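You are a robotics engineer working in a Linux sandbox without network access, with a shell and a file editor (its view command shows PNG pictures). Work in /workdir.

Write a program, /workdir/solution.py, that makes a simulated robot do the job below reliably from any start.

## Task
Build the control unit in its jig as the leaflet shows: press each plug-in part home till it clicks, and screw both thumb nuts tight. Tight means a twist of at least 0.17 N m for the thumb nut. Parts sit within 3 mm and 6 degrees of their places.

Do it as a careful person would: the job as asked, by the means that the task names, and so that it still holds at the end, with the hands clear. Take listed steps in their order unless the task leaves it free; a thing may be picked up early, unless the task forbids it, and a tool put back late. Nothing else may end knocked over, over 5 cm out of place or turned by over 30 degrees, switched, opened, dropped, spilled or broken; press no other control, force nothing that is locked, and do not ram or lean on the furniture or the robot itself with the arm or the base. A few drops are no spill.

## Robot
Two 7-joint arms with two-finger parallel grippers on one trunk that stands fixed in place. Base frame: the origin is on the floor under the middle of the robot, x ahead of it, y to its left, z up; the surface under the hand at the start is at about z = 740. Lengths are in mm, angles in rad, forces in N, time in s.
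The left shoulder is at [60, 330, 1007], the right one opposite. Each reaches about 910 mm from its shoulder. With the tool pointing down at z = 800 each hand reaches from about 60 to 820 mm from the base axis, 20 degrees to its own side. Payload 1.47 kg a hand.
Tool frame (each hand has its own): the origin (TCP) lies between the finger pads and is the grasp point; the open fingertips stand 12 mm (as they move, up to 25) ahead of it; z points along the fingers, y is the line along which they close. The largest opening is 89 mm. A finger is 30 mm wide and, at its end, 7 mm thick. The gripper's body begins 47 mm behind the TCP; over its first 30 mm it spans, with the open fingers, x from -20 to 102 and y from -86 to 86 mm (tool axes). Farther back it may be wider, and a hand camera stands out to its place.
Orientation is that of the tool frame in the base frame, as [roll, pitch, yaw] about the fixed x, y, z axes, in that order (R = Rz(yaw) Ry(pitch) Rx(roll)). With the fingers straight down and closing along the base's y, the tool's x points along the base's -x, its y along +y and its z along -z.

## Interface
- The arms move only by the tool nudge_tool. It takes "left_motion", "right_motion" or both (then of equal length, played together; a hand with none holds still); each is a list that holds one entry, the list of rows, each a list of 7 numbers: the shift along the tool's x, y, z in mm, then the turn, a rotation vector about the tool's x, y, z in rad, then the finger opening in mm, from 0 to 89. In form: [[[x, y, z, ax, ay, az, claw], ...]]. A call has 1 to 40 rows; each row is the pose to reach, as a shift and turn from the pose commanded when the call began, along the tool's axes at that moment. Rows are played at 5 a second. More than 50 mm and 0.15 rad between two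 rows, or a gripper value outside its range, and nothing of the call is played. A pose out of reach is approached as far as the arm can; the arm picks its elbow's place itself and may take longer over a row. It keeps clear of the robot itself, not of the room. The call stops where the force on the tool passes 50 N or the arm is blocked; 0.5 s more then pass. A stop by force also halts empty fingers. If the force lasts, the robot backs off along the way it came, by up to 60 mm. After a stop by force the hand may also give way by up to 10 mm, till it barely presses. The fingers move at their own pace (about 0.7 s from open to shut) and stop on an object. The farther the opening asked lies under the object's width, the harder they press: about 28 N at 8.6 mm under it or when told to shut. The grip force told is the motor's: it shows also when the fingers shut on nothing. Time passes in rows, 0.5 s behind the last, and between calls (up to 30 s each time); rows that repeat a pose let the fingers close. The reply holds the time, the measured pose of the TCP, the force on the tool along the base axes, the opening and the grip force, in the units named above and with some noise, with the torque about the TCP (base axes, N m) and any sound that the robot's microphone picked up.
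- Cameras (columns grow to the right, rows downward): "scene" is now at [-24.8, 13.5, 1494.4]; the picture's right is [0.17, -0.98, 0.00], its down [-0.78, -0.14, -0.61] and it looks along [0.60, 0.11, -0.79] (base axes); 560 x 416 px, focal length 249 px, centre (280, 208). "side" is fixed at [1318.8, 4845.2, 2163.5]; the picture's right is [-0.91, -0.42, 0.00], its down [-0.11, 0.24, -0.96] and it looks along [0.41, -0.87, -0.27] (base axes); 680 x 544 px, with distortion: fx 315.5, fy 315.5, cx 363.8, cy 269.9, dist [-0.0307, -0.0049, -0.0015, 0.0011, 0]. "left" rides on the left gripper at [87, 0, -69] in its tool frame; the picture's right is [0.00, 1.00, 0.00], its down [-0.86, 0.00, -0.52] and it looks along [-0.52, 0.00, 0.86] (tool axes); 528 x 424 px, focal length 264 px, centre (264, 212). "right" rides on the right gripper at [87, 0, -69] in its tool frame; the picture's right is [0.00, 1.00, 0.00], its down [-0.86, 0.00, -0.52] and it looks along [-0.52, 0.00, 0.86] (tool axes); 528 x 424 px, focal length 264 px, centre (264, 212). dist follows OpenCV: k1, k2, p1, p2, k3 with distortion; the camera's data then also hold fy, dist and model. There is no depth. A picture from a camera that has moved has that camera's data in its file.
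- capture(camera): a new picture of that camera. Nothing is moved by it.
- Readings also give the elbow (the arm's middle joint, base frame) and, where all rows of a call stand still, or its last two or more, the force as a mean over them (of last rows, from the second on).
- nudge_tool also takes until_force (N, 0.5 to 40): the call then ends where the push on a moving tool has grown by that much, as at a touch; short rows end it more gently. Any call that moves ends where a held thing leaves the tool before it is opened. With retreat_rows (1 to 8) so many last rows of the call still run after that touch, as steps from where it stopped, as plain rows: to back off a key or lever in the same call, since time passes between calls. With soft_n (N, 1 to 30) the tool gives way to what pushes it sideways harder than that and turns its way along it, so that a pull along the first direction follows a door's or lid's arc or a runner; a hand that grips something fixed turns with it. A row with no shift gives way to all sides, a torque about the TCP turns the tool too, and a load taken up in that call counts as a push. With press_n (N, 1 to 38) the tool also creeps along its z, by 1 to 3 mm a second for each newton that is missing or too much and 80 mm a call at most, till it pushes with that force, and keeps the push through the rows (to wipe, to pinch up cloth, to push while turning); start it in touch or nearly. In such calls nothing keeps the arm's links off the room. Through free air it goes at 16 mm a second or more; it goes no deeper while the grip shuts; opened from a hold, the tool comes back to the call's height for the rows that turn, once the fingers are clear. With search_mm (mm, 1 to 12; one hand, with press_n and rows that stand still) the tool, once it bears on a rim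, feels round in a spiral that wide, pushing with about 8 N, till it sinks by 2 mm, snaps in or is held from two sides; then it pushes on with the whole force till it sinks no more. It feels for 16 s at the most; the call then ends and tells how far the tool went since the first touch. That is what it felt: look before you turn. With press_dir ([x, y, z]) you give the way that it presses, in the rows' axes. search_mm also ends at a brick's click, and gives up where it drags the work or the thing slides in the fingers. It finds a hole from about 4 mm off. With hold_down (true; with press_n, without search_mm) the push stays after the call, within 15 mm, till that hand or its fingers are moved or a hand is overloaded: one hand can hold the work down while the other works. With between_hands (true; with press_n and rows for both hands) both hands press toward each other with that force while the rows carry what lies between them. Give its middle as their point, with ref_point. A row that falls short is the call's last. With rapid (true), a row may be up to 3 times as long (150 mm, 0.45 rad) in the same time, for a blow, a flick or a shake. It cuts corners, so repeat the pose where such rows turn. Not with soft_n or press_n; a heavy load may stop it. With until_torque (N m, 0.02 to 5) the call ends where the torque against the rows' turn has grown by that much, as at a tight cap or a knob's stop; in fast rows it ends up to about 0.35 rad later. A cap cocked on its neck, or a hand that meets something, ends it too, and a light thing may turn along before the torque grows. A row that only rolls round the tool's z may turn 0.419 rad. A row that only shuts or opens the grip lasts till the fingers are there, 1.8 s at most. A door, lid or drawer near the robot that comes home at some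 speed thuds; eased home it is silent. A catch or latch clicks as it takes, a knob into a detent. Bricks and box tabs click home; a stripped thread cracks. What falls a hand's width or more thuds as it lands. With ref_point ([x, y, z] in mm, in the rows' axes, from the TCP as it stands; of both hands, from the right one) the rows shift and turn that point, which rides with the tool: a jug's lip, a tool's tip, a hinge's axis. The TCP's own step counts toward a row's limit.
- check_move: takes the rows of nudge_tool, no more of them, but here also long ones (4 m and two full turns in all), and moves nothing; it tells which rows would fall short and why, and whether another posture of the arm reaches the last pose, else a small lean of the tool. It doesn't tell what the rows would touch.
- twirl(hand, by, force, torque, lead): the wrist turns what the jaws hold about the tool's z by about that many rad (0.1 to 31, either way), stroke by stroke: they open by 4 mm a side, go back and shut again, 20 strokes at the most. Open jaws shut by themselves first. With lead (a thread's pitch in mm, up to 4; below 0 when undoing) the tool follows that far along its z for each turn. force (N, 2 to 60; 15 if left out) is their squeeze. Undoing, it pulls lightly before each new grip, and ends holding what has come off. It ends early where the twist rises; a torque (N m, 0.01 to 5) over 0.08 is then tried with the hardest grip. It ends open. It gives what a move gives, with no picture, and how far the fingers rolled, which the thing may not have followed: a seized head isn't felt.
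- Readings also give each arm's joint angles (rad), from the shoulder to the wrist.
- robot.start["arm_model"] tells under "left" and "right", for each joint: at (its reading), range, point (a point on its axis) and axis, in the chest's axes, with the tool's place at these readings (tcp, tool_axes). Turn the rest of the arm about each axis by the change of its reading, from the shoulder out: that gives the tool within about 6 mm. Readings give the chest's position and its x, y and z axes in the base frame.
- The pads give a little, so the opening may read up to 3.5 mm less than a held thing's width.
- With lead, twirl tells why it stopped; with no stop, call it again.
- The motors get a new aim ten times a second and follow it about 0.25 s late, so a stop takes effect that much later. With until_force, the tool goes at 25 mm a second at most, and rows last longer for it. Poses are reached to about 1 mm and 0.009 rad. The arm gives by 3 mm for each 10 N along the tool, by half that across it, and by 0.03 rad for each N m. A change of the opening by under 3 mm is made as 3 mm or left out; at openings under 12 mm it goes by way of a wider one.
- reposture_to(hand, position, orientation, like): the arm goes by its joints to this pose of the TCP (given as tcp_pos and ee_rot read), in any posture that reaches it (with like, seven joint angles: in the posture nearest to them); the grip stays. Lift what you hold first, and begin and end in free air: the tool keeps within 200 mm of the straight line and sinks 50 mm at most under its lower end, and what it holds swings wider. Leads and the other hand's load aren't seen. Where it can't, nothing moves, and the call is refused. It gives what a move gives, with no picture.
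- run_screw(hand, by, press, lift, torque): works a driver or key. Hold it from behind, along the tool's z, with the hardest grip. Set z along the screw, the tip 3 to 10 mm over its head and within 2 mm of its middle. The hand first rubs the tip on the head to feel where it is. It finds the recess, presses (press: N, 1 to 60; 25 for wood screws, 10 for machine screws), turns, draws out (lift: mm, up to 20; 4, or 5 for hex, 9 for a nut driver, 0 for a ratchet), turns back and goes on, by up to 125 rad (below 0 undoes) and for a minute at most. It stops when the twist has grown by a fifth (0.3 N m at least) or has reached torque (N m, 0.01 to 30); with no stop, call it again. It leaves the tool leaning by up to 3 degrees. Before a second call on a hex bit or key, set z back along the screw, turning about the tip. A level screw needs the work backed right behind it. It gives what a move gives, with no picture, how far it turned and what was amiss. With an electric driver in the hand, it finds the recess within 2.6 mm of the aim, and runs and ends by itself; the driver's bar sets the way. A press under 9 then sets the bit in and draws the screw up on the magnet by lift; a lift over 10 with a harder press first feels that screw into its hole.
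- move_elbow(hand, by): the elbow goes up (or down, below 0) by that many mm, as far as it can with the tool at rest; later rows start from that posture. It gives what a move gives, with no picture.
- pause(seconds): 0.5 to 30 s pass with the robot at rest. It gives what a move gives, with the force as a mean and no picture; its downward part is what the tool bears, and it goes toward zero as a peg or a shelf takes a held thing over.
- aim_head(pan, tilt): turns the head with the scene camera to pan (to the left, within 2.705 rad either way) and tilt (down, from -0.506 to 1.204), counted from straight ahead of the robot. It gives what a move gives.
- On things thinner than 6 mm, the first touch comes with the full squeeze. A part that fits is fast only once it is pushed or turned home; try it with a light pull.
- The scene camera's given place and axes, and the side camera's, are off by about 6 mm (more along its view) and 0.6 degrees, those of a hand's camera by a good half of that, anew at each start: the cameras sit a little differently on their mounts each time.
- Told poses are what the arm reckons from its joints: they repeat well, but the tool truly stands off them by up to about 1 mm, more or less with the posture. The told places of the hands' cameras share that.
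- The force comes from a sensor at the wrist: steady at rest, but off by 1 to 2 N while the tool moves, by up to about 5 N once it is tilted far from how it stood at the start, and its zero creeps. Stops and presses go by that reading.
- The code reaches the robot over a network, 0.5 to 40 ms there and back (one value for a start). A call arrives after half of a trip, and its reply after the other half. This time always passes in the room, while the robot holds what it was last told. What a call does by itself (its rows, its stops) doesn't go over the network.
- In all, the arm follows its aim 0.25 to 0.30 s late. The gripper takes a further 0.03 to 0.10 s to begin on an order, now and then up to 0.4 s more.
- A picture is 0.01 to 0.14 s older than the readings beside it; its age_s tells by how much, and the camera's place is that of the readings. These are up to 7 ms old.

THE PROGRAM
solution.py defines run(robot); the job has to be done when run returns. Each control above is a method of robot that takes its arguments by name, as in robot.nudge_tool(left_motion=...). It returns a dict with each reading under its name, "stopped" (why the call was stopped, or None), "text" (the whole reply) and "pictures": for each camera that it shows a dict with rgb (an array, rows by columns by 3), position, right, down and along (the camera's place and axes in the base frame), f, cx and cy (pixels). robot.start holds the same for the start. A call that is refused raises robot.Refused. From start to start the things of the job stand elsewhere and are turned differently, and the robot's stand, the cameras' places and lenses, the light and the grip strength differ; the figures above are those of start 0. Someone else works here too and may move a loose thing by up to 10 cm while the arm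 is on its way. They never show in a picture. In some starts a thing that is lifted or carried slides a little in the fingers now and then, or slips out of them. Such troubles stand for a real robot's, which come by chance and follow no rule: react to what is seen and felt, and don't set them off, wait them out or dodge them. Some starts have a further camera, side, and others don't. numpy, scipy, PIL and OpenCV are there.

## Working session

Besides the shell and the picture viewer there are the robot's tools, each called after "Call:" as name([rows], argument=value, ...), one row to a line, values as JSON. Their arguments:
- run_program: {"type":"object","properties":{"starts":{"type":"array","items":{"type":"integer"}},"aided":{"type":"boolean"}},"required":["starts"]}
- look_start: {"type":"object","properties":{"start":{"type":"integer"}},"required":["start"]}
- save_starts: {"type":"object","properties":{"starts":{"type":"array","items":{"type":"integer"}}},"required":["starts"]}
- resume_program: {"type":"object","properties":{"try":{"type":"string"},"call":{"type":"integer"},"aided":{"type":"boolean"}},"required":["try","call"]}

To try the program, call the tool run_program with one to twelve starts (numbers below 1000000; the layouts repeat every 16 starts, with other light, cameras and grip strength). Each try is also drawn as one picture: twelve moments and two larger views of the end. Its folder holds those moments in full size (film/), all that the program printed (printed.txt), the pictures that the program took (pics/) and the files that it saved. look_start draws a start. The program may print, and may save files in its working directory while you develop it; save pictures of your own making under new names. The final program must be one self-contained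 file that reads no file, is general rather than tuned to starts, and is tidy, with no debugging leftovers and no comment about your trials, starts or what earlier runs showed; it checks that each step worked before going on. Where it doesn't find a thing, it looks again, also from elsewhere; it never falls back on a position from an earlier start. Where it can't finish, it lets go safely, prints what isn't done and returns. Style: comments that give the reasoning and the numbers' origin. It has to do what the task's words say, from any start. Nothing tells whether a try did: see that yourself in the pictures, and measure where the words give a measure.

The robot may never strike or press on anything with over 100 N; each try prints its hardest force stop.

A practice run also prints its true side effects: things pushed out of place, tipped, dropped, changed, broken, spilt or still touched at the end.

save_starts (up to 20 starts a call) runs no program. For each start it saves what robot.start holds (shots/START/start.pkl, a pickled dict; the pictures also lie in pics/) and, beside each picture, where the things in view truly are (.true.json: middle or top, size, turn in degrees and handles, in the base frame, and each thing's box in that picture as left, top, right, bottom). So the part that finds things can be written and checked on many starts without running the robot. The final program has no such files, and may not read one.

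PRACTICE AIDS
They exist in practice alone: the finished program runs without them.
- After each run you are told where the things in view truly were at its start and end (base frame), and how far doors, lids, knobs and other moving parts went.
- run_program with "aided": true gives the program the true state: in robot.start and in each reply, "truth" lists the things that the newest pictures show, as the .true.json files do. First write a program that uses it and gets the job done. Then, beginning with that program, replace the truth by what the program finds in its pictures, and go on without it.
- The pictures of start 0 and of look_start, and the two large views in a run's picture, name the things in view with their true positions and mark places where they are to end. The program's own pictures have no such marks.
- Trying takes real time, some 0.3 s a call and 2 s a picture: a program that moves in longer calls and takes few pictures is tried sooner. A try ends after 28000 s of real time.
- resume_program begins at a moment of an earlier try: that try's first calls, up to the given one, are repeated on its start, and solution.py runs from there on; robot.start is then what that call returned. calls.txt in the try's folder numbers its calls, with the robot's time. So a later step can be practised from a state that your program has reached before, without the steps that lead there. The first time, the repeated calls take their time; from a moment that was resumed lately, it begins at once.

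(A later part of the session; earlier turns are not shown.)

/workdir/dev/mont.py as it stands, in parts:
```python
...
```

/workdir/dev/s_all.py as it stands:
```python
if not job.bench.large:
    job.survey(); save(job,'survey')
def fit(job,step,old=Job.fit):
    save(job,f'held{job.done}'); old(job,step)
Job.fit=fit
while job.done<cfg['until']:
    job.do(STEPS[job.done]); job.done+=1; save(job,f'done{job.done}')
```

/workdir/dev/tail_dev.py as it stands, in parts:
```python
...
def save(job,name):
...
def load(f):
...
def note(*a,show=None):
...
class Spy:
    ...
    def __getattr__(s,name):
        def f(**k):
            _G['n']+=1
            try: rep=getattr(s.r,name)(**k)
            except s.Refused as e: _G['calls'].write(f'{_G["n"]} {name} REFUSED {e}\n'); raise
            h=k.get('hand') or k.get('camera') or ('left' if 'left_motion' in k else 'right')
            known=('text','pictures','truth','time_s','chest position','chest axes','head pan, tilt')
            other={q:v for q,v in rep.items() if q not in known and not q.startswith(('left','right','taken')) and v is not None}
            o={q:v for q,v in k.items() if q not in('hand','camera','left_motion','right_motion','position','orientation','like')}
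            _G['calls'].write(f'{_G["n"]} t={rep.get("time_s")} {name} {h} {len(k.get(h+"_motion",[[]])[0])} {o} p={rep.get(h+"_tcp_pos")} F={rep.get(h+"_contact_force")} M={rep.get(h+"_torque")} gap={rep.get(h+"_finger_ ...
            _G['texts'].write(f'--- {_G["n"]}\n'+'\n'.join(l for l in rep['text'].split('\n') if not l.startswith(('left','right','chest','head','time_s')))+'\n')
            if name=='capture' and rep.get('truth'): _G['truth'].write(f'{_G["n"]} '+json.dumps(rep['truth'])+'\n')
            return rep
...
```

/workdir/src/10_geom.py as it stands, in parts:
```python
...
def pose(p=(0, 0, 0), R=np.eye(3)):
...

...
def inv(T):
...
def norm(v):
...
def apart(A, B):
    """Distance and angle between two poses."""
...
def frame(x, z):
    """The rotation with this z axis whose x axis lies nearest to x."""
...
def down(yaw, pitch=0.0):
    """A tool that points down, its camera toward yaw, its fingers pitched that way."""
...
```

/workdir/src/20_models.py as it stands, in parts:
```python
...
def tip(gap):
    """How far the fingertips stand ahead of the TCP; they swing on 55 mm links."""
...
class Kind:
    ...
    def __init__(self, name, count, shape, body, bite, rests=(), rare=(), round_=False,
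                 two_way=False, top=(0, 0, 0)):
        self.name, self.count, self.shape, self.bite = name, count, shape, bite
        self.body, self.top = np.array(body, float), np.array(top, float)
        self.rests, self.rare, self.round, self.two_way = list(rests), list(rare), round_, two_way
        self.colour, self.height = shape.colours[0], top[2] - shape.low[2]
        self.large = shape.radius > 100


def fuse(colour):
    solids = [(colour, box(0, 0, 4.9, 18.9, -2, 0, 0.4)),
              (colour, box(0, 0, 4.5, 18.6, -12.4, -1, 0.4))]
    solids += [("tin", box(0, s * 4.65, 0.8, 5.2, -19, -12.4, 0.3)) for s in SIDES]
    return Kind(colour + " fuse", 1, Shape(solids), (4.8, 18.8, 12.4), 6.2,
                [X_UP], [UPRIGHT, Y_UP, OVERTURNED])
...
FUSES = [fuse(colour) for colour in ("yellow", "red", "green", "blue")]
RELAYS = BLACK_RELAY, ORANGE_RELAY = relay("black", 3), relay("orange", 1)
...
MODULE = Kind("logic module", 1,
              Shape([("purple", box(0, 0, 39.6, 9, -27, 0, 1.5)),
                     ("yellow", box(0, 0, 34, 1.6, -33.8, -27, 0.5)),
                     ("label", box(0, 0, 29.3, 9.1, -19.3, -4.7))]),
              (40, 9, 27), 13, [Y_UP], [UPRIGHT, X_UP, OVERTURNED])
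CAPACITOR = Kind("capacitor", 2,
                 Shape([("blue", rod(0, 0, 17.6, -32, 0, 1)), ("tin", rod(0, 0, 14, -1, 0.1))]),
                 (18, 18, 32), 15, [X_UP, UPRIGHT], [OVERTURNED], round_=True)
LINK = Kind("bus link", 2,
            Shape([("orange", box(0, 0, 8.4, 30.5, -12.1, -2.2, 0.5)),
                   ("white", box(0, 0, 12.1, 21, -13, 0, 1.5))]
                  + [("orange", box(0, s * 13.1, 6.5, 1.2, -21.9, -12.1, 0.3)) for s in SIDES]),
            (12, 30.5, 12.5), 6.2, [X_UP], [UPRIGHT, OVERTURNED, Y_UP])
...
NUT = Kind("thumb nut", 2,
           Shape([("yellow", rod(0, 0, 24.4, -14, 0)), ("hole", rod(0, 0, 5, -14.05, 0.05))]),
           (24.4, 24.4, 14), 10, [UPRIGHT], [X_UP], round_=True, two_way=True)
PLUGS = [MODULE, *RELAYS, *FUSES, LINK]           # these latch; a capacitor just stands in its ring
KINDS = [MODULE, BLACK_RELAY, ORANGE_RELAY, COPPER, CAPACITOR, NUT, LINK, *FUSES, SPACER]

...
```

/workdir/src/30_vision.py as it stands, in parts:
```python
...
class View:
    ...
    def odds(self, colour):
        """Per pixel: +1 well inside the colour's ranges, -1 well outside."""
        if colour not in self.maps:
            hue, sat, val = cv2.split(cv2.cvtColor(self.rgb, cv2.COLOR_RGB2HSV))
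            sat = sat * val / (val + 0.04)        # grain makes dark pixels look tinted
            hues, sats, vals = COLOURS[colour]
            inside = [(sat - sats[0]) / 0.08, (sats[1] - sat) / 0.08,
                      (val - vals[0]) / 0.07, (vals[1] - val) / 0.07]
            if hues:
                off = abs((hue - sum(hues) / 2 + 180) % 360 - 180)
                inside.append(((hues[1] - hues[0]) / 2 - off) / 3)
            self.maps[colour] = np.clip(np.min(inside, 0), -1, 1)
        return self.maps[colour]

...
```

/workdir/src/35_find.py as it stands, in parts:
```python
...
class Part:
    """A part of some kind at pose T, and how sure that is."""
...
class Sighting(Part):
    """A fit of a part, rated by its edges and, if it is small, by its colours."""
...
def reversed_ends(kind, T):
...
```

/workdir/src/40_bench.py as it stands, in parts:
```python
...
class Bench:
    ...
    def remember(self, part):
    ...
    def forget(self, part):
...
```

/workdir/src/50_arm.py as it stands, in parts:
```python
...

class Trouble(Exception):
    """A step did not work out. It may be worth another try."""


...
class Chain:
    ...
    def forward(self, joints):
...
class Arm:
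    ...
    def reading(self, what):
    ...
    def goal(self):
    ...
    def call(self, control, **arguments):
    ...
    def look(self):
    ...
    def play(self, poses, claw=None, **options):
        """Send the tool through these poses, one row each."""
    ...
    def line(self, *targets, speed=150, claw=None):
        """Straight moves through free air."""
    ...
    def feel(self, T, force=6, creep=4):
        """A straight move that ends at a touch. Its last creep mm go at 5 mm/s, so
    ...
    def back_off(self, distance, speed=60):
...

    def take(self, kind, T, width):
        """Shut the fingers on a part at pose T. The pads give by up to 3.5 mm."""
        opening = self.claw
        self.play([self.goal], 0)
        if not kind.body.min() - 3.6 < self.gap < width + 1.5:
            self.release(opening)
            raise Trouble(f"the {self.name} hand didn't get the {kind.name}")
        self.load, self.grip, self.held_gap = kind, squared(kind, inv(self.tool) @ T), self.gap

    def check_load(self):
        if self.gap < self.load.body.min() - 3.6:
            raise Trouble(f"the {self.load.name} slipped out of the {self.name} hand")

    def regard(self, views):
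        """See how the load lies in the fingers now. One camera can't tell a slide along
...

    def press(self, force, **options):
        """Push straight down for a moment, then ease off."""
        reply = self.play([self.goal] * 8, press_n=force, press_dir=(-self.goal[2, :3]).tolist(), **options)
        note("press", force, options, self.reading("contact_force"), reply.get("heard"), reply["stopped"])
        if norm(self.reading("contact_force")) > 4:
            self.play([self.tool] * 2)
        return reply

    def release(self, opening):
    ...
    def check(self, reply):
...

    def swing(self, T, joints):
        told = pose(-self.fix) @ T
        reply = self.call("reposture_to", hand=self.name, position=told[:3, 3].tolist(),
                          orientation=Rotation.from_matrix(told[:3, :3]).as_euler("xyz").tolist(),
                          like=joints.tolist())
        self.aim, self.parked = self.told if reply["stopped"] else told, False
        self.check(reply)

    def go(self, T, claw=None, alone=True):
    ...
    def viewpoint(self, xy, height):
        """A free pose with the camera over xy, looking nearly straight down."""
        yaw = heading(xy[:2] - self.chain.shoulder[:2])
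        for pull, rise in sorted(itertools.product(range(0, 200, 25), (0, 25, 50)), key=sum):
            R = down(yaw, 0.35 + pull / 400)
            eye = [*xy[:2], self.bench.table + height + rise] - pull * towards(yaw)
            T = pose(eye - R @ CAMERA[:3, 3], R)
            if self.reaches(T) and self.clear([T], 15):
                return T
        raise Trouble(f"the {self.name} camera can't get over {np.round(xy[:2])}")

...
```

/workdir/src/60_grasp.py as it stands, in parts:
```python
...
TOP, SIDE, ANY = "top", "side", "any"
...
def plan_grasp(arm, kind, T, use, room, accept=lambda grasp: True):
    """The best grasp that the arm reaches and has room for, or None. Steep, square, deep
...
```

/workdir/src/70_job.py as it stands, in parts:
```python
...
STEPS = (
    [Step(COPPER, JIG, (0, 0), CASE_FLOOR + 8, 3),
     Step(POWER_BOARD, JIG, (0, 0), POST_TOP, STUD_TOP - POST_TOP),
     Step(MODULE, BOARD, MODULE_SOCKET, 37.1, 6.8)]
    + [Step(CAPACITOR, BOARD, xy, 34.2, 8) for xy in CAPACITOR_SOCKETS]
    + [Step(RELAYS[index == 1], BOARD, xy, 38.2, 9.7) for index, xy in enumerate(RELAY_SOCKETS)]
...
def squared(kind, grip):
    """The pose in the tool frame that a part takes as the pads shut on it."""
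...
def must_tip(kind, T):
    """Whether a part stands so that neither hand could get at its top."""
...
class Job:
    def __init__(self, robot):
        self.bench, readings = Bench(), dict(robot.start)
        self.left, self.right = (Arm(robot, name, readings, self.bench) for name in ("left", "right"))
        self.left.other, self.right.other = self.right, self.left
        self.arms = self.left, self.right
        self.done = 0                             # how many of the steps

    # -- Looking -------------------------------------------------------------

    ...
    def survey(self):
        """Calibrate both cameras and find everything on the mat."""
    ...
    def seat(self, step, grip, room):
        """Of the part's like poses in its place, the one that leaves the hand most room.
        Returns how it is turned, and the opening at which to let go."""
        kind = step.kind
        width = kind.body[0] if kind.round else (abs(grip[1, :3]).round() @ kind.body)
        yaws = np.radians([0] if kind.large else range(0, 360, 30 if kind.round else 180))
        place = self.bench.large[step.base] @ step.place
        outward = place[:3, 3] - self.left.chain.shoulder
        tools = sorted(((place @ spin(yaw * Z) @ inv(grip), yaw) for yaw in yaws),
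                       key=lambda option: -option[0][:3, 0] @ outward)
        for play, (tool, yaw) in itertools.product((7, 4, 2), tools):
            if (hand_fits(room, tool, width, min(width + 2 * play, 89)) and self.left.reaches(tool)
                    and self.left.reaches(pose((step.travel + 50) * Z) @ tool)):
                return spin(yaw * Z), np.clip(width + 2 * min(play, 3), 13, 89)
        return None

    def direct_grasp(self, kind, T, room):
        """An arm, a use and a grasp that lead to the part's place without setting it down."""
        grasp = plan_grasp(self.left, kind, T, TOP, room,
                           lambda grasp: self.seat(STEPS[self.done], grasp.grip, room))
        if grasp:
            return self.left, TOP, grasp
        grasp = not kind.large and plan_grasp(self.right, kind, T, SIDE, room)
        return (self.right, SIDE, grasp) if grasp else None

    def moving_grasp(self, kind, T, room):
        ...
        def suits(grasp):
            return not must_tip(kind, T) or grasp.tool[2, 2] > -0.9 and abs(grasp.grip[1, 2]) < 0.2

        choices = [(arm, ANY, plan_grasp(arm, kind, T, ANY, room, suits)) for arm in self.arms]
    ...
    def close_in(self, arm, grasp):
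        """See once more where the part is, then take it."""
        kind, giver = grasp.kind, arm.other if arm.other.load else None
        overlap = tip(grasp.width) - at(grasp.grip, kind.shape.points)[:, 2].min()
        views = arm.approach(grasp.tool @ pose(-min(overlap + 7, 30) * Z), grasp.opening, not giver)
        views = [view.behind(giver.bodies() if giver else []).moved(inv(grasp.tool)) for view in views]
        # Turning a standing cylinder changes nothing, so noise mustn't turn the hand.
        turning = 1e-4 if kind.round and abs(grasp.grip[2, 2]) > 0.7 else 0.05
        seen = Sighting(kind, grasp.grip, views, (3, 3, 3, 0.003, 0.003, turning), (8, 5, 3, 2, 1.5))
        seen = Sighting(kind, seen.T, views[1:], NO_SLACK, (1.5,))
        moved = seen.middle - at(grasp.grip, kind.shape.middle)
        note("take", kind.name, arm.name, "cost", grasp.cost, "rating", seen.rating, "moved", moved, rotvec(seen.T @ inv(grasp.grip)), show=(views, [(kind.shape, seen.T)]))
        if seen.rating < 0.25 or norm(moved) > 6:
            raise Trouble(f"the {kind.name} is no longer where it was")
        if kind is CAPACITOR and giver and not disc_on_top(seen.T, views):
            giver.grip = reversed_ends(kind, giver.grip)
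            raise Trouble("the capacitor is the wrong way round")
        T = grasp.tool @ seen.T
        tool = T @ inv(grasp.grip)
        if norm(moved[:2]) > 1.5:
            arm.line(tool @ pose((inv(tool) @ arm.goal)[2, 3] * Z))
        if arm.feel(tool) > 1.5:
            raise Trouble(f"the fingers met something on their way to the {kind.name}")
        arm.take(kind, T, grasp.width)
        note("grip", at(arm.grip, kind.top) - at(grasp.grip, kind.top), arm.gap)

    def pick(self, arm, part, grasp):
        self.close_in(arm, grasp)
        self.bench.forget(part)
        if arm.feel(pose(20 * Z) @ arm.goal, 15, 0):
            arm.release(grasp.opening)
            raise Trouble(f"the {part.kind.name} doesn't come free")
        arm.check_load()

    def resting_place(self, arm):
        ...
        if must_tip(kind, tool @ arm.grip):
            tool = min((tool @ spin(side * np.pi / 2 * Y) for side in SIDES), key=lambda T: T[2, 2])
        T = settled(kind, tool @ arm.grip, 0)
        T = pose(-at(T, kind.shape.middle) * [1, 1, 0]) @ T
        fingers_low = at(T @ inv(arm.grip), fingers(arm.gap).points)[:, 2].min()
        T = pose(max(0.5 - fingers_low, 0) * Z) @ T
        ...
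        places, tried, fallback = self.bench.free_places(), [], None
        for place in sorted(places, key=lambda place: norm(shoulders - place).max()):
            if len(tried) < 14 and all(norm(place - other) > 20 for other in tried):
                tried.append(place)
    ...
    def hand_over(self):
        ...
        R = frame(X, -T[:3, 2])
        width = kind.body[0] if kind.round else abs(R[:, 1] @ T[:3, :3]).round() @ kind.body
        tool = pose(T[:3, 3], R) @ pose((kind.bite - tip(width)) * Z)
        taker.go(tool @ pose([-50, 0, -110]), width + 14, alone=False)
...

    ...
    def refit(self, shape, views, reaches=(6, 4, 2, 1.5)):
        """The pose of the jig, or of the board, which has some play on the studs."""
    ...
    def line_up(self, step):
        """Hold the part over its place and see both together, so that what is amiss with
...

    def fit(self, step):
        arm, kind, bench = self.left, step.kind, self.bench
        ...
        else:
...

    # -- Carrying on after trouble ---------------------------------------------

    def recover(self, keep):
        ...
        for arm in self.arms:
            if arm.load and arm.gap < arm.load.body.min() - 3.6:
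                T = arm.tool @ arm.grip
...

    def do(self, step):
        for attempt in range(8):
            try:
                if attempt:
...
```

```bash
cd /workdir
python - <<'E'
import re
def sub(f,a,b):
    s=open(f).read(); assert s.count(a)==1,(f,a,s.count(a)); open(f,'w').write(s.replace(a,b))
sub('src/20_models.py','''PLUGS = [MODULE, *RELAYS, *FUSES, LINK]           # these latch; a capacitor just stands in its ring
''','''PLUGS = [MODULE, CAPACITOR, *RELAYS, *FUSES, LINK]
''')
sub('src/20_models.py','''        self.large = shape.radius > 100
''','''        self.large = shape.radius > 100

    def width(self, grip):
        """How wide it is between the fingers, at this pose in the tool frame."""
        if self.large:
            return abs(grip[1, :3]).round() @ self.body
        return np.ptp(self.shape.points @ grip[1, :3]).round(1)
''')
sub('src/30_vision.py','''            self.maps[colour] = np.clip(np.min(inside, 0), -1, 1)
''','''            # Glare burns a colour out, so it speaks neither for nor against it.
            burnt = cv2.dilate(self.raw.max(2), np.ones((3, 3))) > 250
            self.maps[colour] = np.clip(np.min(inside, 0), burnt - np.float32(1), 1)
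''')
sub('src/50_arm.py','''    def take(self, kind, T, width):
        """Shut the fingers on a part at pose T. The pads give by up to 3.5 mm."""
        opening = self.claw
        self.play([self.goal], 0)
        if not kind.body.min() - 3.6 < self.gap < width + 1.5:
            self.release(opening)
            raise Trouble(f"the {self.name} hand didn't get the {kind.name}")
        self.load, self.grip, self.held_gap = kind, squared(kind, inv(self.tool) @ T), self.gap

    def check_load(self):
        if self.gap < self.load.body.min() - 3.6:
''','''    def take(self, kind, T):
        """Shut the fingers on a part at pose T. They press hardest from 8.6 mm under
        its width on, and the pads give by up to 3.5 mm."""
        opening, grip = self.claw, squared(kind, inv(self.tool) @ T)
        self.play([self.goal], kind.width(grip) - 10)
        if not -3.6 < self.gap - kind.width(grip) < 1.5:
            self.release(opening)
            raise Trouble(f"the {self.name} hand didn't get the {kind.name}")
        self.load, self.grip = kind, grip

    @property
    def empty(self):
        return self.gap < self.claw + 2

    def check_load(self):
        if self.empty:
''')
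sub('src/50_arm.py','''    def press(self, force, **options):
        """Push straight down for a moment, then ease off."""
        reply = self.play([self.goal] * 8, press_n=force, press_dir=(-self.goal[2, :3]).tolist(), **options)
        note("press", force, options, self.reading("contact_force"), reply.get("heard"), reply["stopped"])
        if norm(self.reading("contact_force")) > 4:
            self.play([self.tool] * 2)
        return reply
''','''    def press(self, *forces, **options):
        """Push straight down with each force in turn till it clicks, then ease off.
        Returns whether it clicked."""
        clicks = self.clicks
        for force in forces:
            reply = self.play([self.goal] * 8, press_n=force, press_dir=(-self.goal[2, :3]).tolist(), **options)
            note("press", force, options, self.reading("contact_force"), self.tool[2, 3], reply.get("heard"), bool(reply["stopped"]))
            if self.clicks > clicks:
                break
        if norm(self.reading("contact_force")) > 4:
            self.play([self.tool] * 2)
        return self.clicks > clicks
''')
sub('src/50_arm.py','''    def swing(self, T, joints):
        told = pose(-self.fix) @ T
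        reply = self.call("reposture_to", hand=self.name, position=told[:3, 3].tolist(),
                          orientation=Rotation.from_matrix(told[:3, :3]).as_euler("xyz").tolist(),
                          like=joints.tolist())
        self.aim, self.parked = self.told if reply["stopped"] else told, False
        self.check(reply)
''','''    def swing(self, T, joints, splits=2):
        """Go by the joints; where the robot finds no way, in two halves."""
        told = pose(-self.fix) @ T
        try:
            reply = self.call("reposture_to", hand=self.name, position=told[:3, 3].tolist(),
                              orientation=Rotation.from_matrix(told[:3, :3]).as_euler("xyz").tolist(),
                              like=joints.tolist())
        except Trouble:
            if not splits:
                raise
            halfway = (self.reading("joint angles") + joints) / 2
            self.swing(pose(20 * Z) @ self.chain.forward(halfway)[0], halfway, splits - 1)
            self.swing(T, joints, splits - 1)
        else:
            self.aim, self.parked = self.told if reply["stopped"] else told, False
            self.check(reply)
''')
sub('src/50_arm.py','''        for pull, rise in sorted(itertools.product(range(0, 200, 25), (0, 25, 50)), key=sum):''',
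'''        for pull, rise in sorted(itertools.product(range(175, -151, -25), (0, 25, 50, 100)), key=norm):''')
sub('src/70_job.py','arm.take(kind, T, grasp.width)','arm.take(kind, T)')
sub('src/70_job.py','''        width = kind.body[0] if kind.round else (abs(grip[1, :3]).round() @ kind.body)
''','''        width = kind.width(grip)
''')
sub('src/70_job.py','''        width = kind.body[0] if kind.round else abs(R[:, 1] @ T[:3, :3]).round() @ kind.body
''','''        width = kind.width(squared(kind, inv(pose(R=R)) @ T))
''')
sub('src/70_job.py','''            if arm.load and arm.gap < arm.load.body.min() - 3.6:''','''            if arm.load and arm.empty:''')
sub('src/70_job.py','''key=lambda place: norm(shoulders - place).max()):''','''key=lambda place: abs(norm(shoulders - place) - EASY_REACH).max()):''')
sub('src/50_arm.py','''

class Trouble(Exception):''','''EASY_REACH = 520                                  # from the shoulder, with the elbow near square


class Trouble(Exception):''')
sub('src/70_job.py','''        self.done = 0                             # how many of the steps
''','''        self.done = 0                             # how many of the steps
        self.tried = []                           # the grasps of the step at hand
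''')
sub('src/70_job.py','''    def direct_grasp(self, kind, T, room):
        """An arm, a use and a grasp that lead to the part's place without setting it down."""
        grasp = plan_grasp(self.left, kind, T, TOP, room,
                           lambda grasp: self.seat(STEPS[self.done], grasp.grip, room))
        if grasp:
            return self.left, TOP, grasp
        grasp = not kind.large and plan_grasp(self.right, kind, T, SIDE, room)
''','''    def fresh(self, grasp):
        """A grasp that has failed twice isn't tried again."""
        return sum(np.less(apart(grasp.tool, tool), (12, 0.2)).all() for tool in self.tried) < 2

    def direct_grasp(self, kind, T, room):
        """An arm, a use and a grasp that lead to the part's place without setting it down."""
        grasp = plan_grasp(self.left, kind, T, TOP, room, lambda grasp:
                           self.fresh(grasp) and self.seat(STEPS[self.done], grasp.grip, room))
        if grasp:
            return self.left, TOP, grasp
        grasp = not kind.large and plan_grasp(self.right, kind, T, SIDE, room, self.fresh)
''')
sub('src/70_job.py','''            return not must_tip(kind, T) or grasp.tool[2, 2] > -0.9 and abs(grasp.grip[1, 2]) < 0.2
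''','''            tips = grasp.tool[2, 2] > -0.9 and abs(grasp.grip[1, 2]) < 0.2
            return self.fresh(grasp) and (tips or not must_tip(kind, T))
''')
sub('src/70_job.py','''        self.close_in(arm, grasp)
        self.bench.forget(part)''','''        self.tried.append(grasp.tool)
        self.close_in(arm, grasp)
        self.bench.forget(part)''')
s=open('src/70_job.py').read()
a=s.index('    def fit(self, step):'); b=s.index('    # -- Carrying on after trouble')
s=s[:a]+'''    def lower(self, step, home):
        """Let the held part down to its first touch."""
        arm = self.left
        tool = home @ inv(arm.grip)
        arm.line(pose((step.travel + 4) * Z) @ tool, speed=40)
        if not arm.feel(pose((step.travel - 4) * Z) @ tool, 5, 8) and step.travel > 4:
            arm.feel(pose(-1 * Z) @ tool, 8)
        note("lowered", arm.tool[:3, 3] - tool[:3, 3])

    def height(self, home):
        """How far the held part is above its place."""
        return (self.left.tool @ self.left.grip - home)[2, 3]

    def let_go(self, opening):
        arm = self.left
        arm.release(opening)
        arm.line(pose(25 * Z) @ arm.goal, pose(25 * Z) @ arm.goal, speed=70)

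    def plug_in(self, step, home, opening):
        """Press a part till it clicks. The grip holds to about 30 N; a part that is in its
        socket and needs more is pressed home with the fingertips. It is never pulled
        back out: the board, which lies loose, would come along."""
        arm, clicks = self.left, self.left.clicks
        self.lower(step, home)
        if step.kind is CAPACITOR and arm.clicks == clicks and self.height(home) < 1:
            arm.grip = reversed_ends(CAPACITOR, arm.grip)
            raise Trouble("no latch took it, so it is the wrong way up")
        if arm.clicks > clicks or arm.press(20, 29, 38):
            note("pressed", self.height(home))
            return self.let_go(opening)
        arm.check_load()
        arm.regard([arm.look()])
        note("no click", self.height(home))
        if self.height(home) > step.travel - 1.5:
            raise Trouble("it stands on its socket's rim")
        self.let_go(opening)
        touch = pose(home[:3, 3] + tip(0) * Z, arm.goal)
        arm.line(pose((step.travel + 5) * Z) @ touch, speed=40, claw=0)
        arm.feel(touch, 5, 10)
        clicked = arm.press(38, 38)
        arm.back_off(25)
        if not clicked:
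            self.bench.remember(Part(step.kind, home))
            raise Trouble("it didn't click")

    def lay_in(self, step, home, opening):
        """Let a part down over the studs or into its nest."""
        self.lower(step, home)
        if self.height(home) > 2:
            self.left.press(12, search_mm=4)
            note("searched", (self.left.tool @ self.left.grip - home)[:3, 3])
            if self.height(home) > 2.5:
                raise Trouble("it doesn't go down into its place")
        self.let_go(opening)

    def screw_on(self, step, home, opening):
        arm = self.left
        self.lower(step, home)
        for _ in range(4):
            reply = arm.call("twirl", hand="left", by=31, force=20, torque=0.25, lead=1)
            arm.aim = arm.told
            note("twirled", (arm.tool @ arm.grip - home)[:3, 3], reply["stopped"])
            if reply["stopped"]:
                break
        self.let_go(opening)

    def fit(self, step):
        arm, kind, bench = self.left, step.kind, self.bench
        place, opening = self.line_up(step)
        method = self.plug_in if kind in PLUGS else self.screw_on if kind is NUT else self.lay_in
        method(step, bench.large[step.base] @ place, opening)
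        views = [arm.look()]
        home = bench.large[step.base] @ place
        if kind.large:
            bench.large[kind.shape] = home
        else:
            bench.fitted.append((kind.shape, home))
        home = self.refit(step.base, views) @ place
        seen = Sighting(kind, home, views, (2, 2, 0.02, 1e-4, 1e-4, 0.05), (7, 4, 2, 1.5), True)
        note("after", kind.name, seen.rating, (seen.T - home)[:3, 3], show=(views, [(kind.shape, home)]))

'''+s[b:]
s=s.replace('''    def do(self, step):
''','''    def do(self, step):
        self.tried = []
''')
open('src/70_job.py','w').write(s)
sub('dev/tail_dev.py',"not q.startswith(('left','right','taken'))","not q.startswith(('left','right','taken','stops so','stopped in'))")
open('dev/s_all.py','w').write('''if not job.bench.large:
    job.survey(); save(job,'survey')
def fit(job,step,old=Job.fit):
    save(job,f'held{job.done}'); old(job,step)
Job.fit=fit
for i in cfg.get('steps',{}).get(os.getcwd().split('start')[-1].split('_')[0],range(cfg['until'])):
    if i>=job.done:
        job.done=i; job.do(STEPS[i]); job.done+=1; save(job,f'done{job.done}')
''')
open('dev/sub.py','w').write('''def sub(f,a,b):
    s=open(f).read(); assert s.count(a)==1,(f,a[:80],s.count(a)); open(f,'w').write(s.replace(a,b))
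def cut(f,a,b,new):
    s=open(f).read(); assert s.count(a)==1,(f,a,s.count(a)); i=s.index(a); k=s.index(b,i+1) if b else len(s); open(f,'w').write(s[:i]+new+s[k:])
''')
E
echo '{"script":"s_all.py","until":20,"steps":{"34":[1,15,16,17,18,19],"36":[1,15,16,17,18,19],"46":[1,3,9,10,13],"39":[1,4,11,12,14]}}' > dev/cfg.json; dev/build.sh dev
```

```text
(no output)
```

Call:
run_program(starts=[34,36,46,39], aided=true)

```text
start 34: the program ran to its end; ended at 1233 s after 767 calls; force stops 0; side effects: none; picture: runs/014_start34/film.png
truly, at the start (base frame, mm): copper block middle [677.0, 54.0, 744.0], turned 7.0 degrees; power board middle [457.0, 603.0, 752.0], turned -120.0 degrees; unit cover middle [759.0, 534.0, 769.0], turned 111.0 degrees; white spacer middle [461.0, -155.0, 767.0], turned 106.0 degrees; white spacer middle [620.0, 175.0, 761.0], turned -100.0 degrees; black relay middle [663.0, 244.0, 754.0], turned 102.0 degrees; orange relay middle [482.0, -205.0, 760.0], turned -114.0 degrees; black relay middle [577.0, -112.0, 760.0], turned 118.0 degrees; black relay middle [793.0, -129.0, 754.0], turned -56.0 degrees; yellow fuse middle [391.0, 51.0, 742.0], turned 102.0 degrees; red fuse middle [326.0, -104.0, 742.0], turned 80.0 degrees; green fuse middle [710.0, -43.0, 742.0], turned -153.0 degrees; blue fuse middle [412.0, -109.0, 757.0], turned -90.0 degrees; bus link middle [368.0, 118.0, 746.0], turned -80.0 degrees; bus link middle [353.0, 170.0, 746.0], turned -106.0 degrees; logic module middle [595.0, 35.0, 749.0], turned -92.0 degrees
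truly, at the end (base frame, mm): copper block middle [677.0, 54.0, 744.0], turned 7.0 degrees; power board middle [510.0, 200.0, 772.0], turned -90.0 degrees; white spacer middle [461.0, -155.0, 767.0], turned 106.0 degrees; black relay middle [663.0, 244.0, 754.0], turned 102.0 degrees; orange relay middle [482.0, -205.0, 760.0], turned -115.0 degrees; black relay middle [577.0, -112.0, 760.0], turned 118.0 degrees; black relay middle [793.0, -129.0, 754.0], turned -56.0 degrees; green fuse middle [710.0, -43.0, 742.0], turned -153.0 degrees; bus link middle [368.0, 118.0, 746.0], turned -80.0 degrees; bus link middle [353.0, 170.0, 746.0], turned -106.0 degrees; logic module middle [595.0, 35.0, 749.0], turned -92.0 degrees; blue capacitor middle [657.0, 113.0, 749.0], turned 72.0 degrees; thumb nut middle [709.0, 132.0, 747.0], turned 36.0 degrees; blue capacitor middle [396.0, -273.0, 749.0], turned -64.0 degrees; thumb nut middle [436.0, 38.0, 748.0], turned 123.0 degrees; unit parts holder middle [500.0, -100.0, 748.0], turned -90.0 degrees
),dict(job=job,cfg=cfg))
    ~~~~^^^^^^^^^^^^^^^^^^^^^^^^^^^^^^^^^^^^^^^^^^^^^^^^^^^^^^^^^^^^^^^^^^^^^^^^^^^^
  File "<string>", line 8, in <module>
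  File "solution.py", line 1860, in do
    raise Trouble(f"the {step.kind.name} couldn't be fitted")
<run_path>.Trouble: the spacer couldn't be fitted
done 16

start 36: the program ran to its end; ended at 576 s after 289 calls; force stops 0; side effects: none; picture: runs/014_start36/film.png
truly, at the start (base frame, mm): copper block middle [641.0, -270.0, 750.0], turned -81.0 degrees; power board middle [481.0, 448.0, 752.0], turned -85.0 degrees; unit cover middle [695.0, 517.0, 769.0], turned 168.0 degrees; white spacer middle [498.0, -352.0, 761.0], turned -52.0 degrees; white spacer middle [397.0, 163.0, 761.0], turned 82.0 degrees; black relay middle [412.0, -163.0, 757.0], turned 180.0 degrees; orange relay middle [749.0, -146.0, 754.0], turned -4.0 degrees; black relay middle [396.0, 70.0, 754.0], turned -103.0 degrees; black relay middle [552.0, -272.0, 760.0], turned -75.0 degrees; yellow fuse middle [424.0, 2.0, 742.0], turned 46.0 degrees; red fuse middle [406.0, 268.0, 742.0], turned -79.0 degrees; green fuse middle [646.0, -344.0, 742.0], turned 16.0 degrees; blue fuse middle [398.0, -288.0, 742.0], turned 157.0 degrees; bus link middle [537.0, -84.0, 752.0], turned -114.0 degrees; bus link middle [731.0, 95.0, 746.0], turned -39.0 degrees; logic module middle [741.0, -223.0, 744.0], turned 53.0 degrees
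truly, at the end (base frame, mm): copper block middle [641.0, -270.0, 750.0], turned -81.0 degrees; power board middle [560.0, 150.0, 772.0], turned -90.0 degrees; unit cover middle [559.0, 150.0, 795.0], turned -90.0 degrees; black relay middle [412.0, -163.0, 757.0], turned 180.0 degrees; orange relay middle [749.0, -146.0, 754.0], turned -4.0 degrees; black relay middle [396.0, 70.0, 754.0], turned -103.0 degrees; black relay middle [552.0, -272.0, 760.0], turned -75.0 degrees; yellow fuse middle [424.0, 2.0, 742.0], turned 46.0 degrees; red fuse middle [406.0, 268.0, 742.0], turned -79.0 degrees; blue fuse middle [398.0, -288.0, 742.0], turned 157.0 degrees; bus link middle [537.0, -84.0, 752.0], turned -114.0 degrees; bus link middle [731.0, 95.0, 746.0], turned -39.0 degrees; logic module middle [741.0, -223.0, 744.0], turned 53.0 degrees; blue capacitor middle [684.0, -102.0, 752.0], turned 143.0 degrees; thumb nut middle [565.0, 234.0, 813.0], turned 152.0 degrees; blue capacitor middle [734.0, -70.0, 749.0], turned 157.0 degrees
done 20

start 46: the program ran to its end; ended at 708 s after 494 calls; force stops 0; side effects: none; picture: runs/014_start46/film.png
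truly, at the start (base frame, mm): copper block middle [514.0, -179.0, 744.0], turned -3.0 degrees; power board middle [460.0, 576.0, 752.0], turned -17.0 degrees; unit cover middle [735.0, 604.0, 769.0], turned -136.0 degrees; white spacer middle [684.0, 154.0, 761.0], turned 149.0 degrees; white spacer middle [670.0, 65.0, 761.0], turned 166.0 degrees; black relay middle [475.0, 20.0, 760.0], turned 69.0 degrees; orange relay middle [384.0, 88.0, 760.0], turned 165.0 degrees; black relay middle [655.0, 334.0, 754.0], turned 104.0 degrees; black relay middle [703.0, -107.0, 754.0], turned 104.0 degrees; yellow fuse middle [628.0, -91.0, 745.0], turned 0.0 degrees; red fuse middle [655.0, 262.0, 742.0], turned -80.0 degrees; green fuse middle [642.0, 216.0, 742.0], turned 162.0 degrees; blue fuse middle [363.0, 146.0, 742.0], turned -57.0 degrees; bus link middle [575.0, 0.0, 752.0], turned -179.0 degrees; bus link middle [594.0, -206.0, 746.0], turned -44.0 degrees; logic module middle [432.0, -39.0, 750.0], turned -160.0 degrees
truly, at the end (base frame, mm): copper block middle [514.0, -179.0, 744.0], turned -3.0 degrees; power board middle [509.0, 300.0, 772.0], turned -90.0 degrees; unit cover middle [735.0, 604.0, 769.0], turned -136.0 degrees; white spacer middle [684.0, 154.0, 761.0], turned 149.0 degrees; white spacer middle [670.0, 65.0, 761.0], turned 166.0 degrees; black relay middle [475.0, 20.0, 760.0], turned 71.0 degrees; orange relay middle [384.0, 88.0, 760.0], turned 165.0 degrees; black relay middle [655.0, 334.0, 754.0], turned 104.0 degrees; yellow fuse middle [466.0, 379.0, 772.0], turned -90.0 degrees; red fuse middle [455.0, -91.0, 748.0], turned 132.0 degrees; blue fuse middle [363.0, 146.0, 742.0], turned -57.0 degrees; bus link middle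 [594.0, -206.0, 746.0], turned -44.0 degrees; logic module middle [432.0, -39.0, 750.0], turned -160.0 degrees; blue capacitor middle [511.0, 356.0, 778.0], turned -20.0 degrees; thumb nut middle [480.0, 153.0, 747.0], turned 12.0 degrees; blue capacitor middle [386.0, 275.0, 749.0], turned 91.0 degrees
dict(job=job,cfg=cfg))
    ~~~~^^^^^^^^^^^^^^^^^^^^^^^^^^^^^^^^^^^^^^^^^^^^^^^^^^^^^^^^^^^^^^^^^^^^^^^^^^^^
  File "<string>", line 8, in <module>
  File "solution.py", line 1860, in do
    raise Trouble(f"the {step.kind.name} couldn't be fitted")
<run_path>.Trouble: the red fuse couldn't be fitted
done 10

start 39: the program ran to its end; ended at 552 s after 378 calls; force stops 0; side effects: cu fuse2 is still touched; picture: runs/014_start39/film.png
truly, at the start (base frame, mm): copper block middle [668.0, -248.0, 750.0], turned -55.0 degrees; power board middle [458.0, 490.0, 752.0], turned -96.0 degrees; unit cover middle [661.0, 482.0, 769.0], turned 180.0 degrees; white spacer middle [652.0, -195.0, 767.0], turned 140.0 degrees; white spacer middle [589.0, -144.0, 767.0], turned -104.0 degrees; black relay middle [385.0, -155.0, 754.0], turned 44.0 degrees; orange relay middle [538.0, -231.0, 760.0], turned -94.0 degrees; black relay middle [704.0, 52.0, 754.0], turned 164.0 degrees; black relay middle [726.0, -231.0, 754.0], turned 98.0 degrees; yellow fuse middle [490.0, -42.0, 748.0], turned 19.0 degrees; red fuse middle [410.0, 45.0, 742.0], turned 25.0 degrees; green fuse middle [398.0, -207.0, 742.0], turned 117.0 degrees; blue fuse middle [408.0, -40.0, 742.0], turned -137.0 degrees; bus link middle [521.0, -357.0, 746.0], turned 71.0 degrees; bus link middle [464.0, -237.0, 757.0], turned 116.0 degrees; logic module middle [642.0, -133.0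, 750.0], turned -53.0 degrees
truly, at the end (base frame, mm): copper block middle [668.0, -248.0, 750.0], turned -55.0 degrees; power board middle [561.0, 150.0, 772.0], turned -90.0 degrees; unit cover middle [661.0, 482.0, 769.0], turned 180.0 degrees; white spacer middle [652.0, -195.0, 767.0], turned 140.0 degrees; white spacer middle [589.0, -144.0, 767.0], turned -104.0 degrees; black relay middle [385.0, -155.0, 754.0], turned 44.0 degrees; orange relay middle [538.0, -231.0, 760.0], turned -94.0 degrees; black relay middle [704.0, 52.0, 754.0], turned 164.0 degrees; black relay middle [726.0, -231.0, 754.0], turned 98.0 degrees; yellow fuse middle [490.0, -42.0, 748.0], turned 19.0 degrees; red fuse middle [410.0, 45.0, 742.0], turned 25.0 degrees; green fuse middle [549.0, -157.0, 854.0], turned -90.0 degrees; blue fuse middle [408.0, -40.0, 742.0], turned -137.0 degrees; bus link middle [521.0, -358.0, 746.0], turned 71.0 degrees; bus link middle [464.0, -237.0, 757.0], turned 116.0 degrees; logic module middle [642.0, -133.0, 750.0], turned -53.0 degrees
ct(job=job,cfg=cfg))
    ~~~~^^^^^^^^^^^^^^^^^^^^^^^^^^^^^^^^^^^^^^^^^^^^^^^^^^^^^^^^^^^^^^^^^^^^^^^^^^^^
  File "<string>", line 8, in <module>
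  File "solution.py", line 1860, in do
    raise Trouble(f"the {step.kind.name} couldn't be fitted")
<run_path>.Trouble: the green fuse couldn't be fitted
done 11
```

```bash
cd /workdir; sed -i "s/| grep -v '^ \\\\|Traceback\\\\| grip '/| grep -v '^ \\\\|Traceback\\\\| grip \\\\| base\$\\\\| refit '/" dev/lg; echo == 36; W=200 dev/lg 014_start36 | head -50; echo == 34; dev/lg 014_start34 | head -30
```

```text
== 36
[73] take power board left cost 1.36 rating 0.71 moved [0. -0.2 -1.] [-0.002 0.001 -0.]
[82] held power board [6.7 6.6 6.6 6.5 5.6 3.1] [-0.4 0 0.5] [0.001 0.003 -0.002]
[85] lowered [0.5 -0.1 0.8]
[88] after power board 0.58 [0.4 0.6 0.]
[100] take spacer right cost 1.53 rating 0.55 moved [0.4 0 -0.2] [0 0 0.]
[103] set down spacer [424. 200. 782.]
[121] take spacer left cost 2.04 rating 0.46 moved [0.3 -0.1 -1.6] [0 0 0.]
[128] held spacer [1.7 0.1 -0.2 0.1 -2. 0.4] [-0.2 0 0.2] [0 0.009 -0.]
[131] lowered [0.1 -0.3 0.8]
[134] after spacer 0.43 [-0.6 -0.4 0.]
[166] take spacer left cost 2.04 rating 0.01 moved [0.9 0.1 -0.5] [0 0 0.]
spacer: the spacer is no longer where it was
[175] take spacer left cost 2.04 rating 0.27 moved [0.6 -0.1 -2.5] [0 0 0.]
[182] held spacer [1.8 0.7 -0.2 -0.3 -1.4 0.1] [-0.2 0 0.5] [0 0.012 -0.]
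[185] lowered [0.3 -0.5 0.9]
[188] after spacer 0.49 [-0.3 0.3 0.]
[199] take cover left cost 1.3 rating 0.92 moved [-0.4 -0.2 -0.9] [-0.001 0.009 0.001]
[208] held cover [9.1 9. 9. 8.9 8.9 8.8] [-0.3 -0.1 -0.] [-0.001 0.002 0.003]
[211] lowered [0.1 0.3 -0.3]
[214] after cover 0.69 [0.1 0.3 -0.]
[224] take thumb nut left cost 1.56 rating 0.46 moved [-0.6 1. -1.6] [0 0 0.]
[231] held thumb nut [5.3 5.3 3.4 0.6 3.2 0.8] [0.2 0 -0.1] [0 -0.017 0.]
[233] lowered [0.1 0.1 4.6]
[234] twirled [-0.4 0.1 3.7] None
[235] twirled [0.7 1. 2.9] None
[236] twirled [-0.4 0.7 2.8] the twist at the wrist rose to the torque asked for
[239] after thumb nut 0.54 [-0.1 0.3 0.]
[253] take thumb nut right cost 1.87 rating 0.6 moved [-0.7 -0.6 -0.6] [0. 0 0.]
[256] set down thumb nut [424. 128. 754.1]
[274] take thumb nut left cost 1.53 rating 0.57 moved [0.3 0.9 -1.9] [0. 0 0.]
[283] held thumb nut [8.1 7.8 4.7 2.3 4.5 2.1] [0.3 0 -0.1] [0. -0.027 0.]
[285] lowered [0.5 -0.5 7.3]
[289] after thumb nut -0.41 [-0.5 1.4 0.]
real 890.2089564800262
== 34
[72] take power board left cost 1.21 rating 0.58 moved [0.2 -0.3 -0.3] [0.001 0.003 -0.001]
[81] held power board [5.6 5.4 5.5 5.5 3.9 2.4] [0.1 -0.1 -0.1] [-0.005 0 -0.002]
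[84] lowered [0.2 -0.1 0.6]
[87] after power board 0.51 [-0.2 0.3 0.]
[97] take spacer left cost 2.04 rating 0.61 moved [0.4 -0.3 0.1] [0 0 0.]
[104] held spacer [1.2 -0.4 0.2 -0.2 -2.2 0.3] [0.1 0 0.3] [0. -0.004 0.]
[107] lowered [0.4 0.3 0.1]
[110] after spacer 0.39 [-0.3 0.2 0.]
spacer: no spacer was found
spacer: no spacer was found
spacer: no spacer was found
spacer: no spacer was found
spacer: no spacer was found
[728] take spacer right cost 5.34 rating 0.35 moved [1.7 -0.6 0.1] [0. 0 -0.003]
spacer: the right hand didn't get the spacer
[745] take spacer right cost 5.34 rating 0.36 moved [1.8 -0.9 0.8] [0 0 0.002]
spacer: the right hand didn't get the spacer
[764] take spacer left cost 2.26 rating 0.34 moved [0. 0 0.2] [0. 0 -0.001]
spacer: the left hand didn't get the spacer
<run_path>.Trouble: the spacer couldn't be fitted
real 1468.7289917469025
```

```bash
cd /workdir; echo == 46; dev/lg 014_start46 90| head -42; echo == 39; dev/lg 014_start39 90| head -24
```

```text
== 46
[98] take capacitor left cost 1.26 rating 0.91 moved [-0.3 0.6 -0.9] [0 0 0.019]
[101] set down capacitor [440.1 -86.8 754.7]
[119] take capacitor right cost 4.08 rating 0.85 moved [0.3 -0.3 -0.7] [0. 0 0.002]
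[131] take capacitor left cost 0 rating 0.47 moved [-1.1 0.6 -0.9] [0 0 -0.]
[144] held capacitor [5.5 2.9 5.4 1.1 0.5 0.1] [-0.1 0 -0.2] [0 0.007 -0.]
[147] lowered [0.1 0.2 4.5]
[148] press 20 {} [-8.1 0.5 19.7] 804.11 snap False
[149] pressed -0.87
[152] after capacitor 0.54 [-0.011 0.012 0.]
[166] take yellow fuse right cost 4.76 rating 0.81 moved [0.1 0.2 -0.1] [0 0 0.012]
[169] set down yellow fuse [486.7 -234.1 742.4]
[183] take yellow fuse right cost 3.98 rating 0.85 moved [-0.6 0.2 -0.6] [0 0 0.001]
[195] take yellow fuse left cost 0 rating 0.73 moved [-0.9 0.4 -0.7] [0. 0 -0.003]
[207] held yellow fuse [2.7 0.6 -0.7 0.1 -2.7 0.4] [0.013 0 -0.027] [0 -0.001 0.]
[210] lowered [0.1 0.6 4.7]
[211] press 20 {} [-8.2 -0.5 19.4] 806.33 None False
[212] press 29 {} [-11.7 -0.7 28.] 805.03 None False
[213] press 38 {} [-14.7 -0.7 37.9] 796.73 snap False
[214] pressed -5.21
[217] after yellow fuse 0.63 [-0.1 1.8 0.]
[227] take red fuse left cost 0.95 rating 0.66 moved [0.2 -0.6 -1.7] [0 0 0.011]
red fuse: the left hand didn't get the red fuse
[239] take red fuse left cost 0.95 rating 0.63 moved [0.1 -0.4 -1.3] [0 0 0.011]
red fuse: the left hand didn't get the red fuse
[253] take red fuse left cost 1.49 rating 0.82 moved [-1.3 -0.4 -1.4] [0 0 -0.001]
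[256] set down red fuse [447.9 -93. 748.3]
[274] take red fuse right cost 3.98 rating 0.87 moved [-0.2 0.1 -0.8] [0. 0 -0.001]
[286] take red fuse left cost 0 rating 0.46 moved [-0.9 1.8 -0.] [0. 0 0.012]
[299] held red fuse [0.1 -1.9 -0.1 -2.1 -4.5 -2.] [-0.1 0 -0.3] [0. 0.002 0.]
[301] lowered [0.1 0.1 4.9]
[302] press 20 {} [-8.7 0.6 20.4] 806.56 None False
[303] press 29 {} [-11.6 0.9 28.7] 806.46 None False
[304] press 38 {} [-15.9 1.9 37.5] 804.56 None False
[306] held red fuse [-4.6 -4.7 -2.6 -4.8 -2.8 -4.9] [0. 0 -3.] [0. 0 0.]
[306] no click 5.56
red fuse: it stands on its socket's rim
[307] set down red fuse [488. 464. 759.]
[319] take red fuse left cost 0.94 rating 0.76 moved [0.3 -0.5 -1.8] [0 0 0.001]
red fuse: the left hand didn't get the red fuse
[331] take red fuse left cost 0.94 rating 0.73 moved [0.2 -0.7 -1.3] [0 0 0.012]
[334] set down red fuse [447.8 -92.9 748.3]
[352] take red fuse right cost 3.98 rating 0.82 moved [-0.2 0 -0.5] [0 0 -0.]
== 39
[102] take capacitor right cost 4.24 rating 0.78 moved [-0.4 -0.7 1.3] [0. 0 0.001]
[114] take capacitor left cost 0 rating 0.4 moved [0 -0.1 -3.2] [0. 0 0.]
[127] held capacitor [6.5 6.3 5.7 3.3 1. 1.] [0 0 0.6] [0. 0.003 0.]
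[129] lowered [0.2 0.1 6.1]
[130] press 20 {} [-7.8 2.3 19.5] 808.33 None False
[131] press 29 {} [-11.1 2.2 25.3] 795.93 snap False
[132] pressed -9.23
[135] after capacitor 0.26 [0 -1.8 -0.]
[151] take green fuse right cost 4.21 rating 0.47 moved [0.2 0.5 -0.6] [0. 0 -0.007]
[163] take green fuse left cost 0 rating -0.07 moved [0.5 -1.4 -2.9] [0 0 0.021]
green fuse: the green fuse is no longer where it was
[164] set down green fuse [472.3 -325.6 742.4]
[184] take green fuse right cost 4.02 rating 0.69 moved [0 0.1 0.5] [0. 0 -0.001]
[196] take green fuse left cost 0 rating 0.02 moved [0.2 0.2 -1.8] [0 0 0.013]
green fuse: the green fuse is no longer where it was
[197] set down green fuse [462.6 -382.8 742.4]
[213] take green fuse right cost 3.98 rating 0.58 moved [0.1 0 0.7] [0 0 0.005]
[225] take green fuse left cost 0 rating 0.03 moved [0.8 -0.3 -2.8] [0 0 0.012]
green fuse: the green fuse is no longer where it was
[226] set down green fuse [462.6 -382.8 742.4]
[242] take green fuse right cost 3.98 rating 0.57 moved [0.4 0 -0.4] [0. 0 0.004]
[254] take green fuse left cost 0 rating 0.07 moved [0.7 -1.1 -3.2] [0 0 0.014]
green fuse: the green fuse is no longer where it was
[255] set down green fuse [478.5 -320.2 742.4]
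```

```bash
cd /workdir; r=runs/014_start; python dev/mont.py v/m.png 6 0.85 0 ${r}36/v/0166_take1.png ${r}36/v/0128_base0.png ${r}36/v/0134_after0.png ${r}36/v/0239_after0.png ${r}36/v/0283_base0.png ${r}36/v/0289_after0.png ${r}46/v/0227_take1.png ${r}46/v/0286_take1.png ${r}46/v/0299_base0.png ${r}46/v/0207_base0.png ${r}46/v/0217_after0.png ${r}39/v/0135_after0.png ${r}39/v/0151_take1.png ${r}39/v/0163_take0.png ${r}39/v/0163_take1.png ${r}39/v/0196_take1.png ${r}34/v/0728_take1.png ${r}34/v/0764_take1.png; dev/rp 014_start36 233 238; W=300 dev/rp 014_start36 285 288; awk '/^--- 234$/,/^--- 237$/' runs/014_start36/texts.txt | cut -c1-200; dev/rp 014_start46 228 230
```

```text
233 t=328.6 left 9 {uf: 5} p=[564.8,233.2,841.7] F=[-1.3,-0.2,-0.3] gap=24.8 {row 9: TOUCH}
234 t=391.2 twirl left 0 {'by': 31,'force': 20,'torque': 0.25,'lead': 1} p=[564.5,233.2,840.8] F=[0.0,-0.4,-0.3] gap=37.7 {'fingers rolled': 18.675,'s
235 t=450.8 twirl left 0 {'by': 31,'force': 20,'torque': 0.25,'lead': 1} p=[565.5,234.3,840.0] F=[0.0,-0.2,-0.4] gap=37.7 {'fingers rolled': 16.232,'s
236 t=474.1 twirl left 0 {'by': 31,'force': 20,'torque': 0.25,'lead': 1} p=[564.4,234.0,839.9] F=[-0.1,-0.4,-0.4] gap=37.7 {'stopped': 'the twist at t
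237 t=475.1 left 1 p=[564.4,234.0,839.9] F=[-0.3,-0.3,-0.3] gap=30.3
238 t=476.2 left 3 p=[564.0,234.1,864.5] F=[-0.1,-0.3,-0.7] gap=30.3
285 t=543.4 left 8 {uf: 5} p=[565.1,64.1,844.9] F=[-0.4,-0.6,-0.5] gap=24.4 {row 8: TOUCH}
286 t=574.1 twirl left 0 {'by': 31,'force': 20,'torque': 0.25,'lead': 1} p=[566.1,65.3,845.4] F=[-0.1,-0.7,0.0] gap=0.0 {'stopped': 'the grip shut on nothing','fingers rolled': 6.458,'strokes': 3}
287 t=575.3 left 1 p=[565.8,65.4,844.5] F=[-0.1,-0.7,-0.2] gap=30.7
288 t=576.4 left 3 p=[565.8,65.2,869.9] F=[-0.1,-0.8,0.1] gap=30.7
--- 234
fingers rolled: 18.675
strokes: 7
--- 235
fingers rolled: 16.232
strokes: 6
--- 236
fingers rolled: 2.321
strokes: 3
stopped: the twist at the wrist rose to the torque asked for
--- 237
228 t=321.2 left 6 {uf: 6} p=[654.6,261.6,766.8] F=[-0.1,0.1,0.1] gap=33.1
229 t=323.2 left 1 p=[654.9,261.7,769.6] F=[-0.4,-0.4,1.2] gap=8.8 {row 1: the held thing left the tool; the commanded pose is now the measured one'}
230 t=324.1 left 1 p=[654.8,261.7,769.4] F=[-0.1,-0.1,0.1] gap=32.8
```

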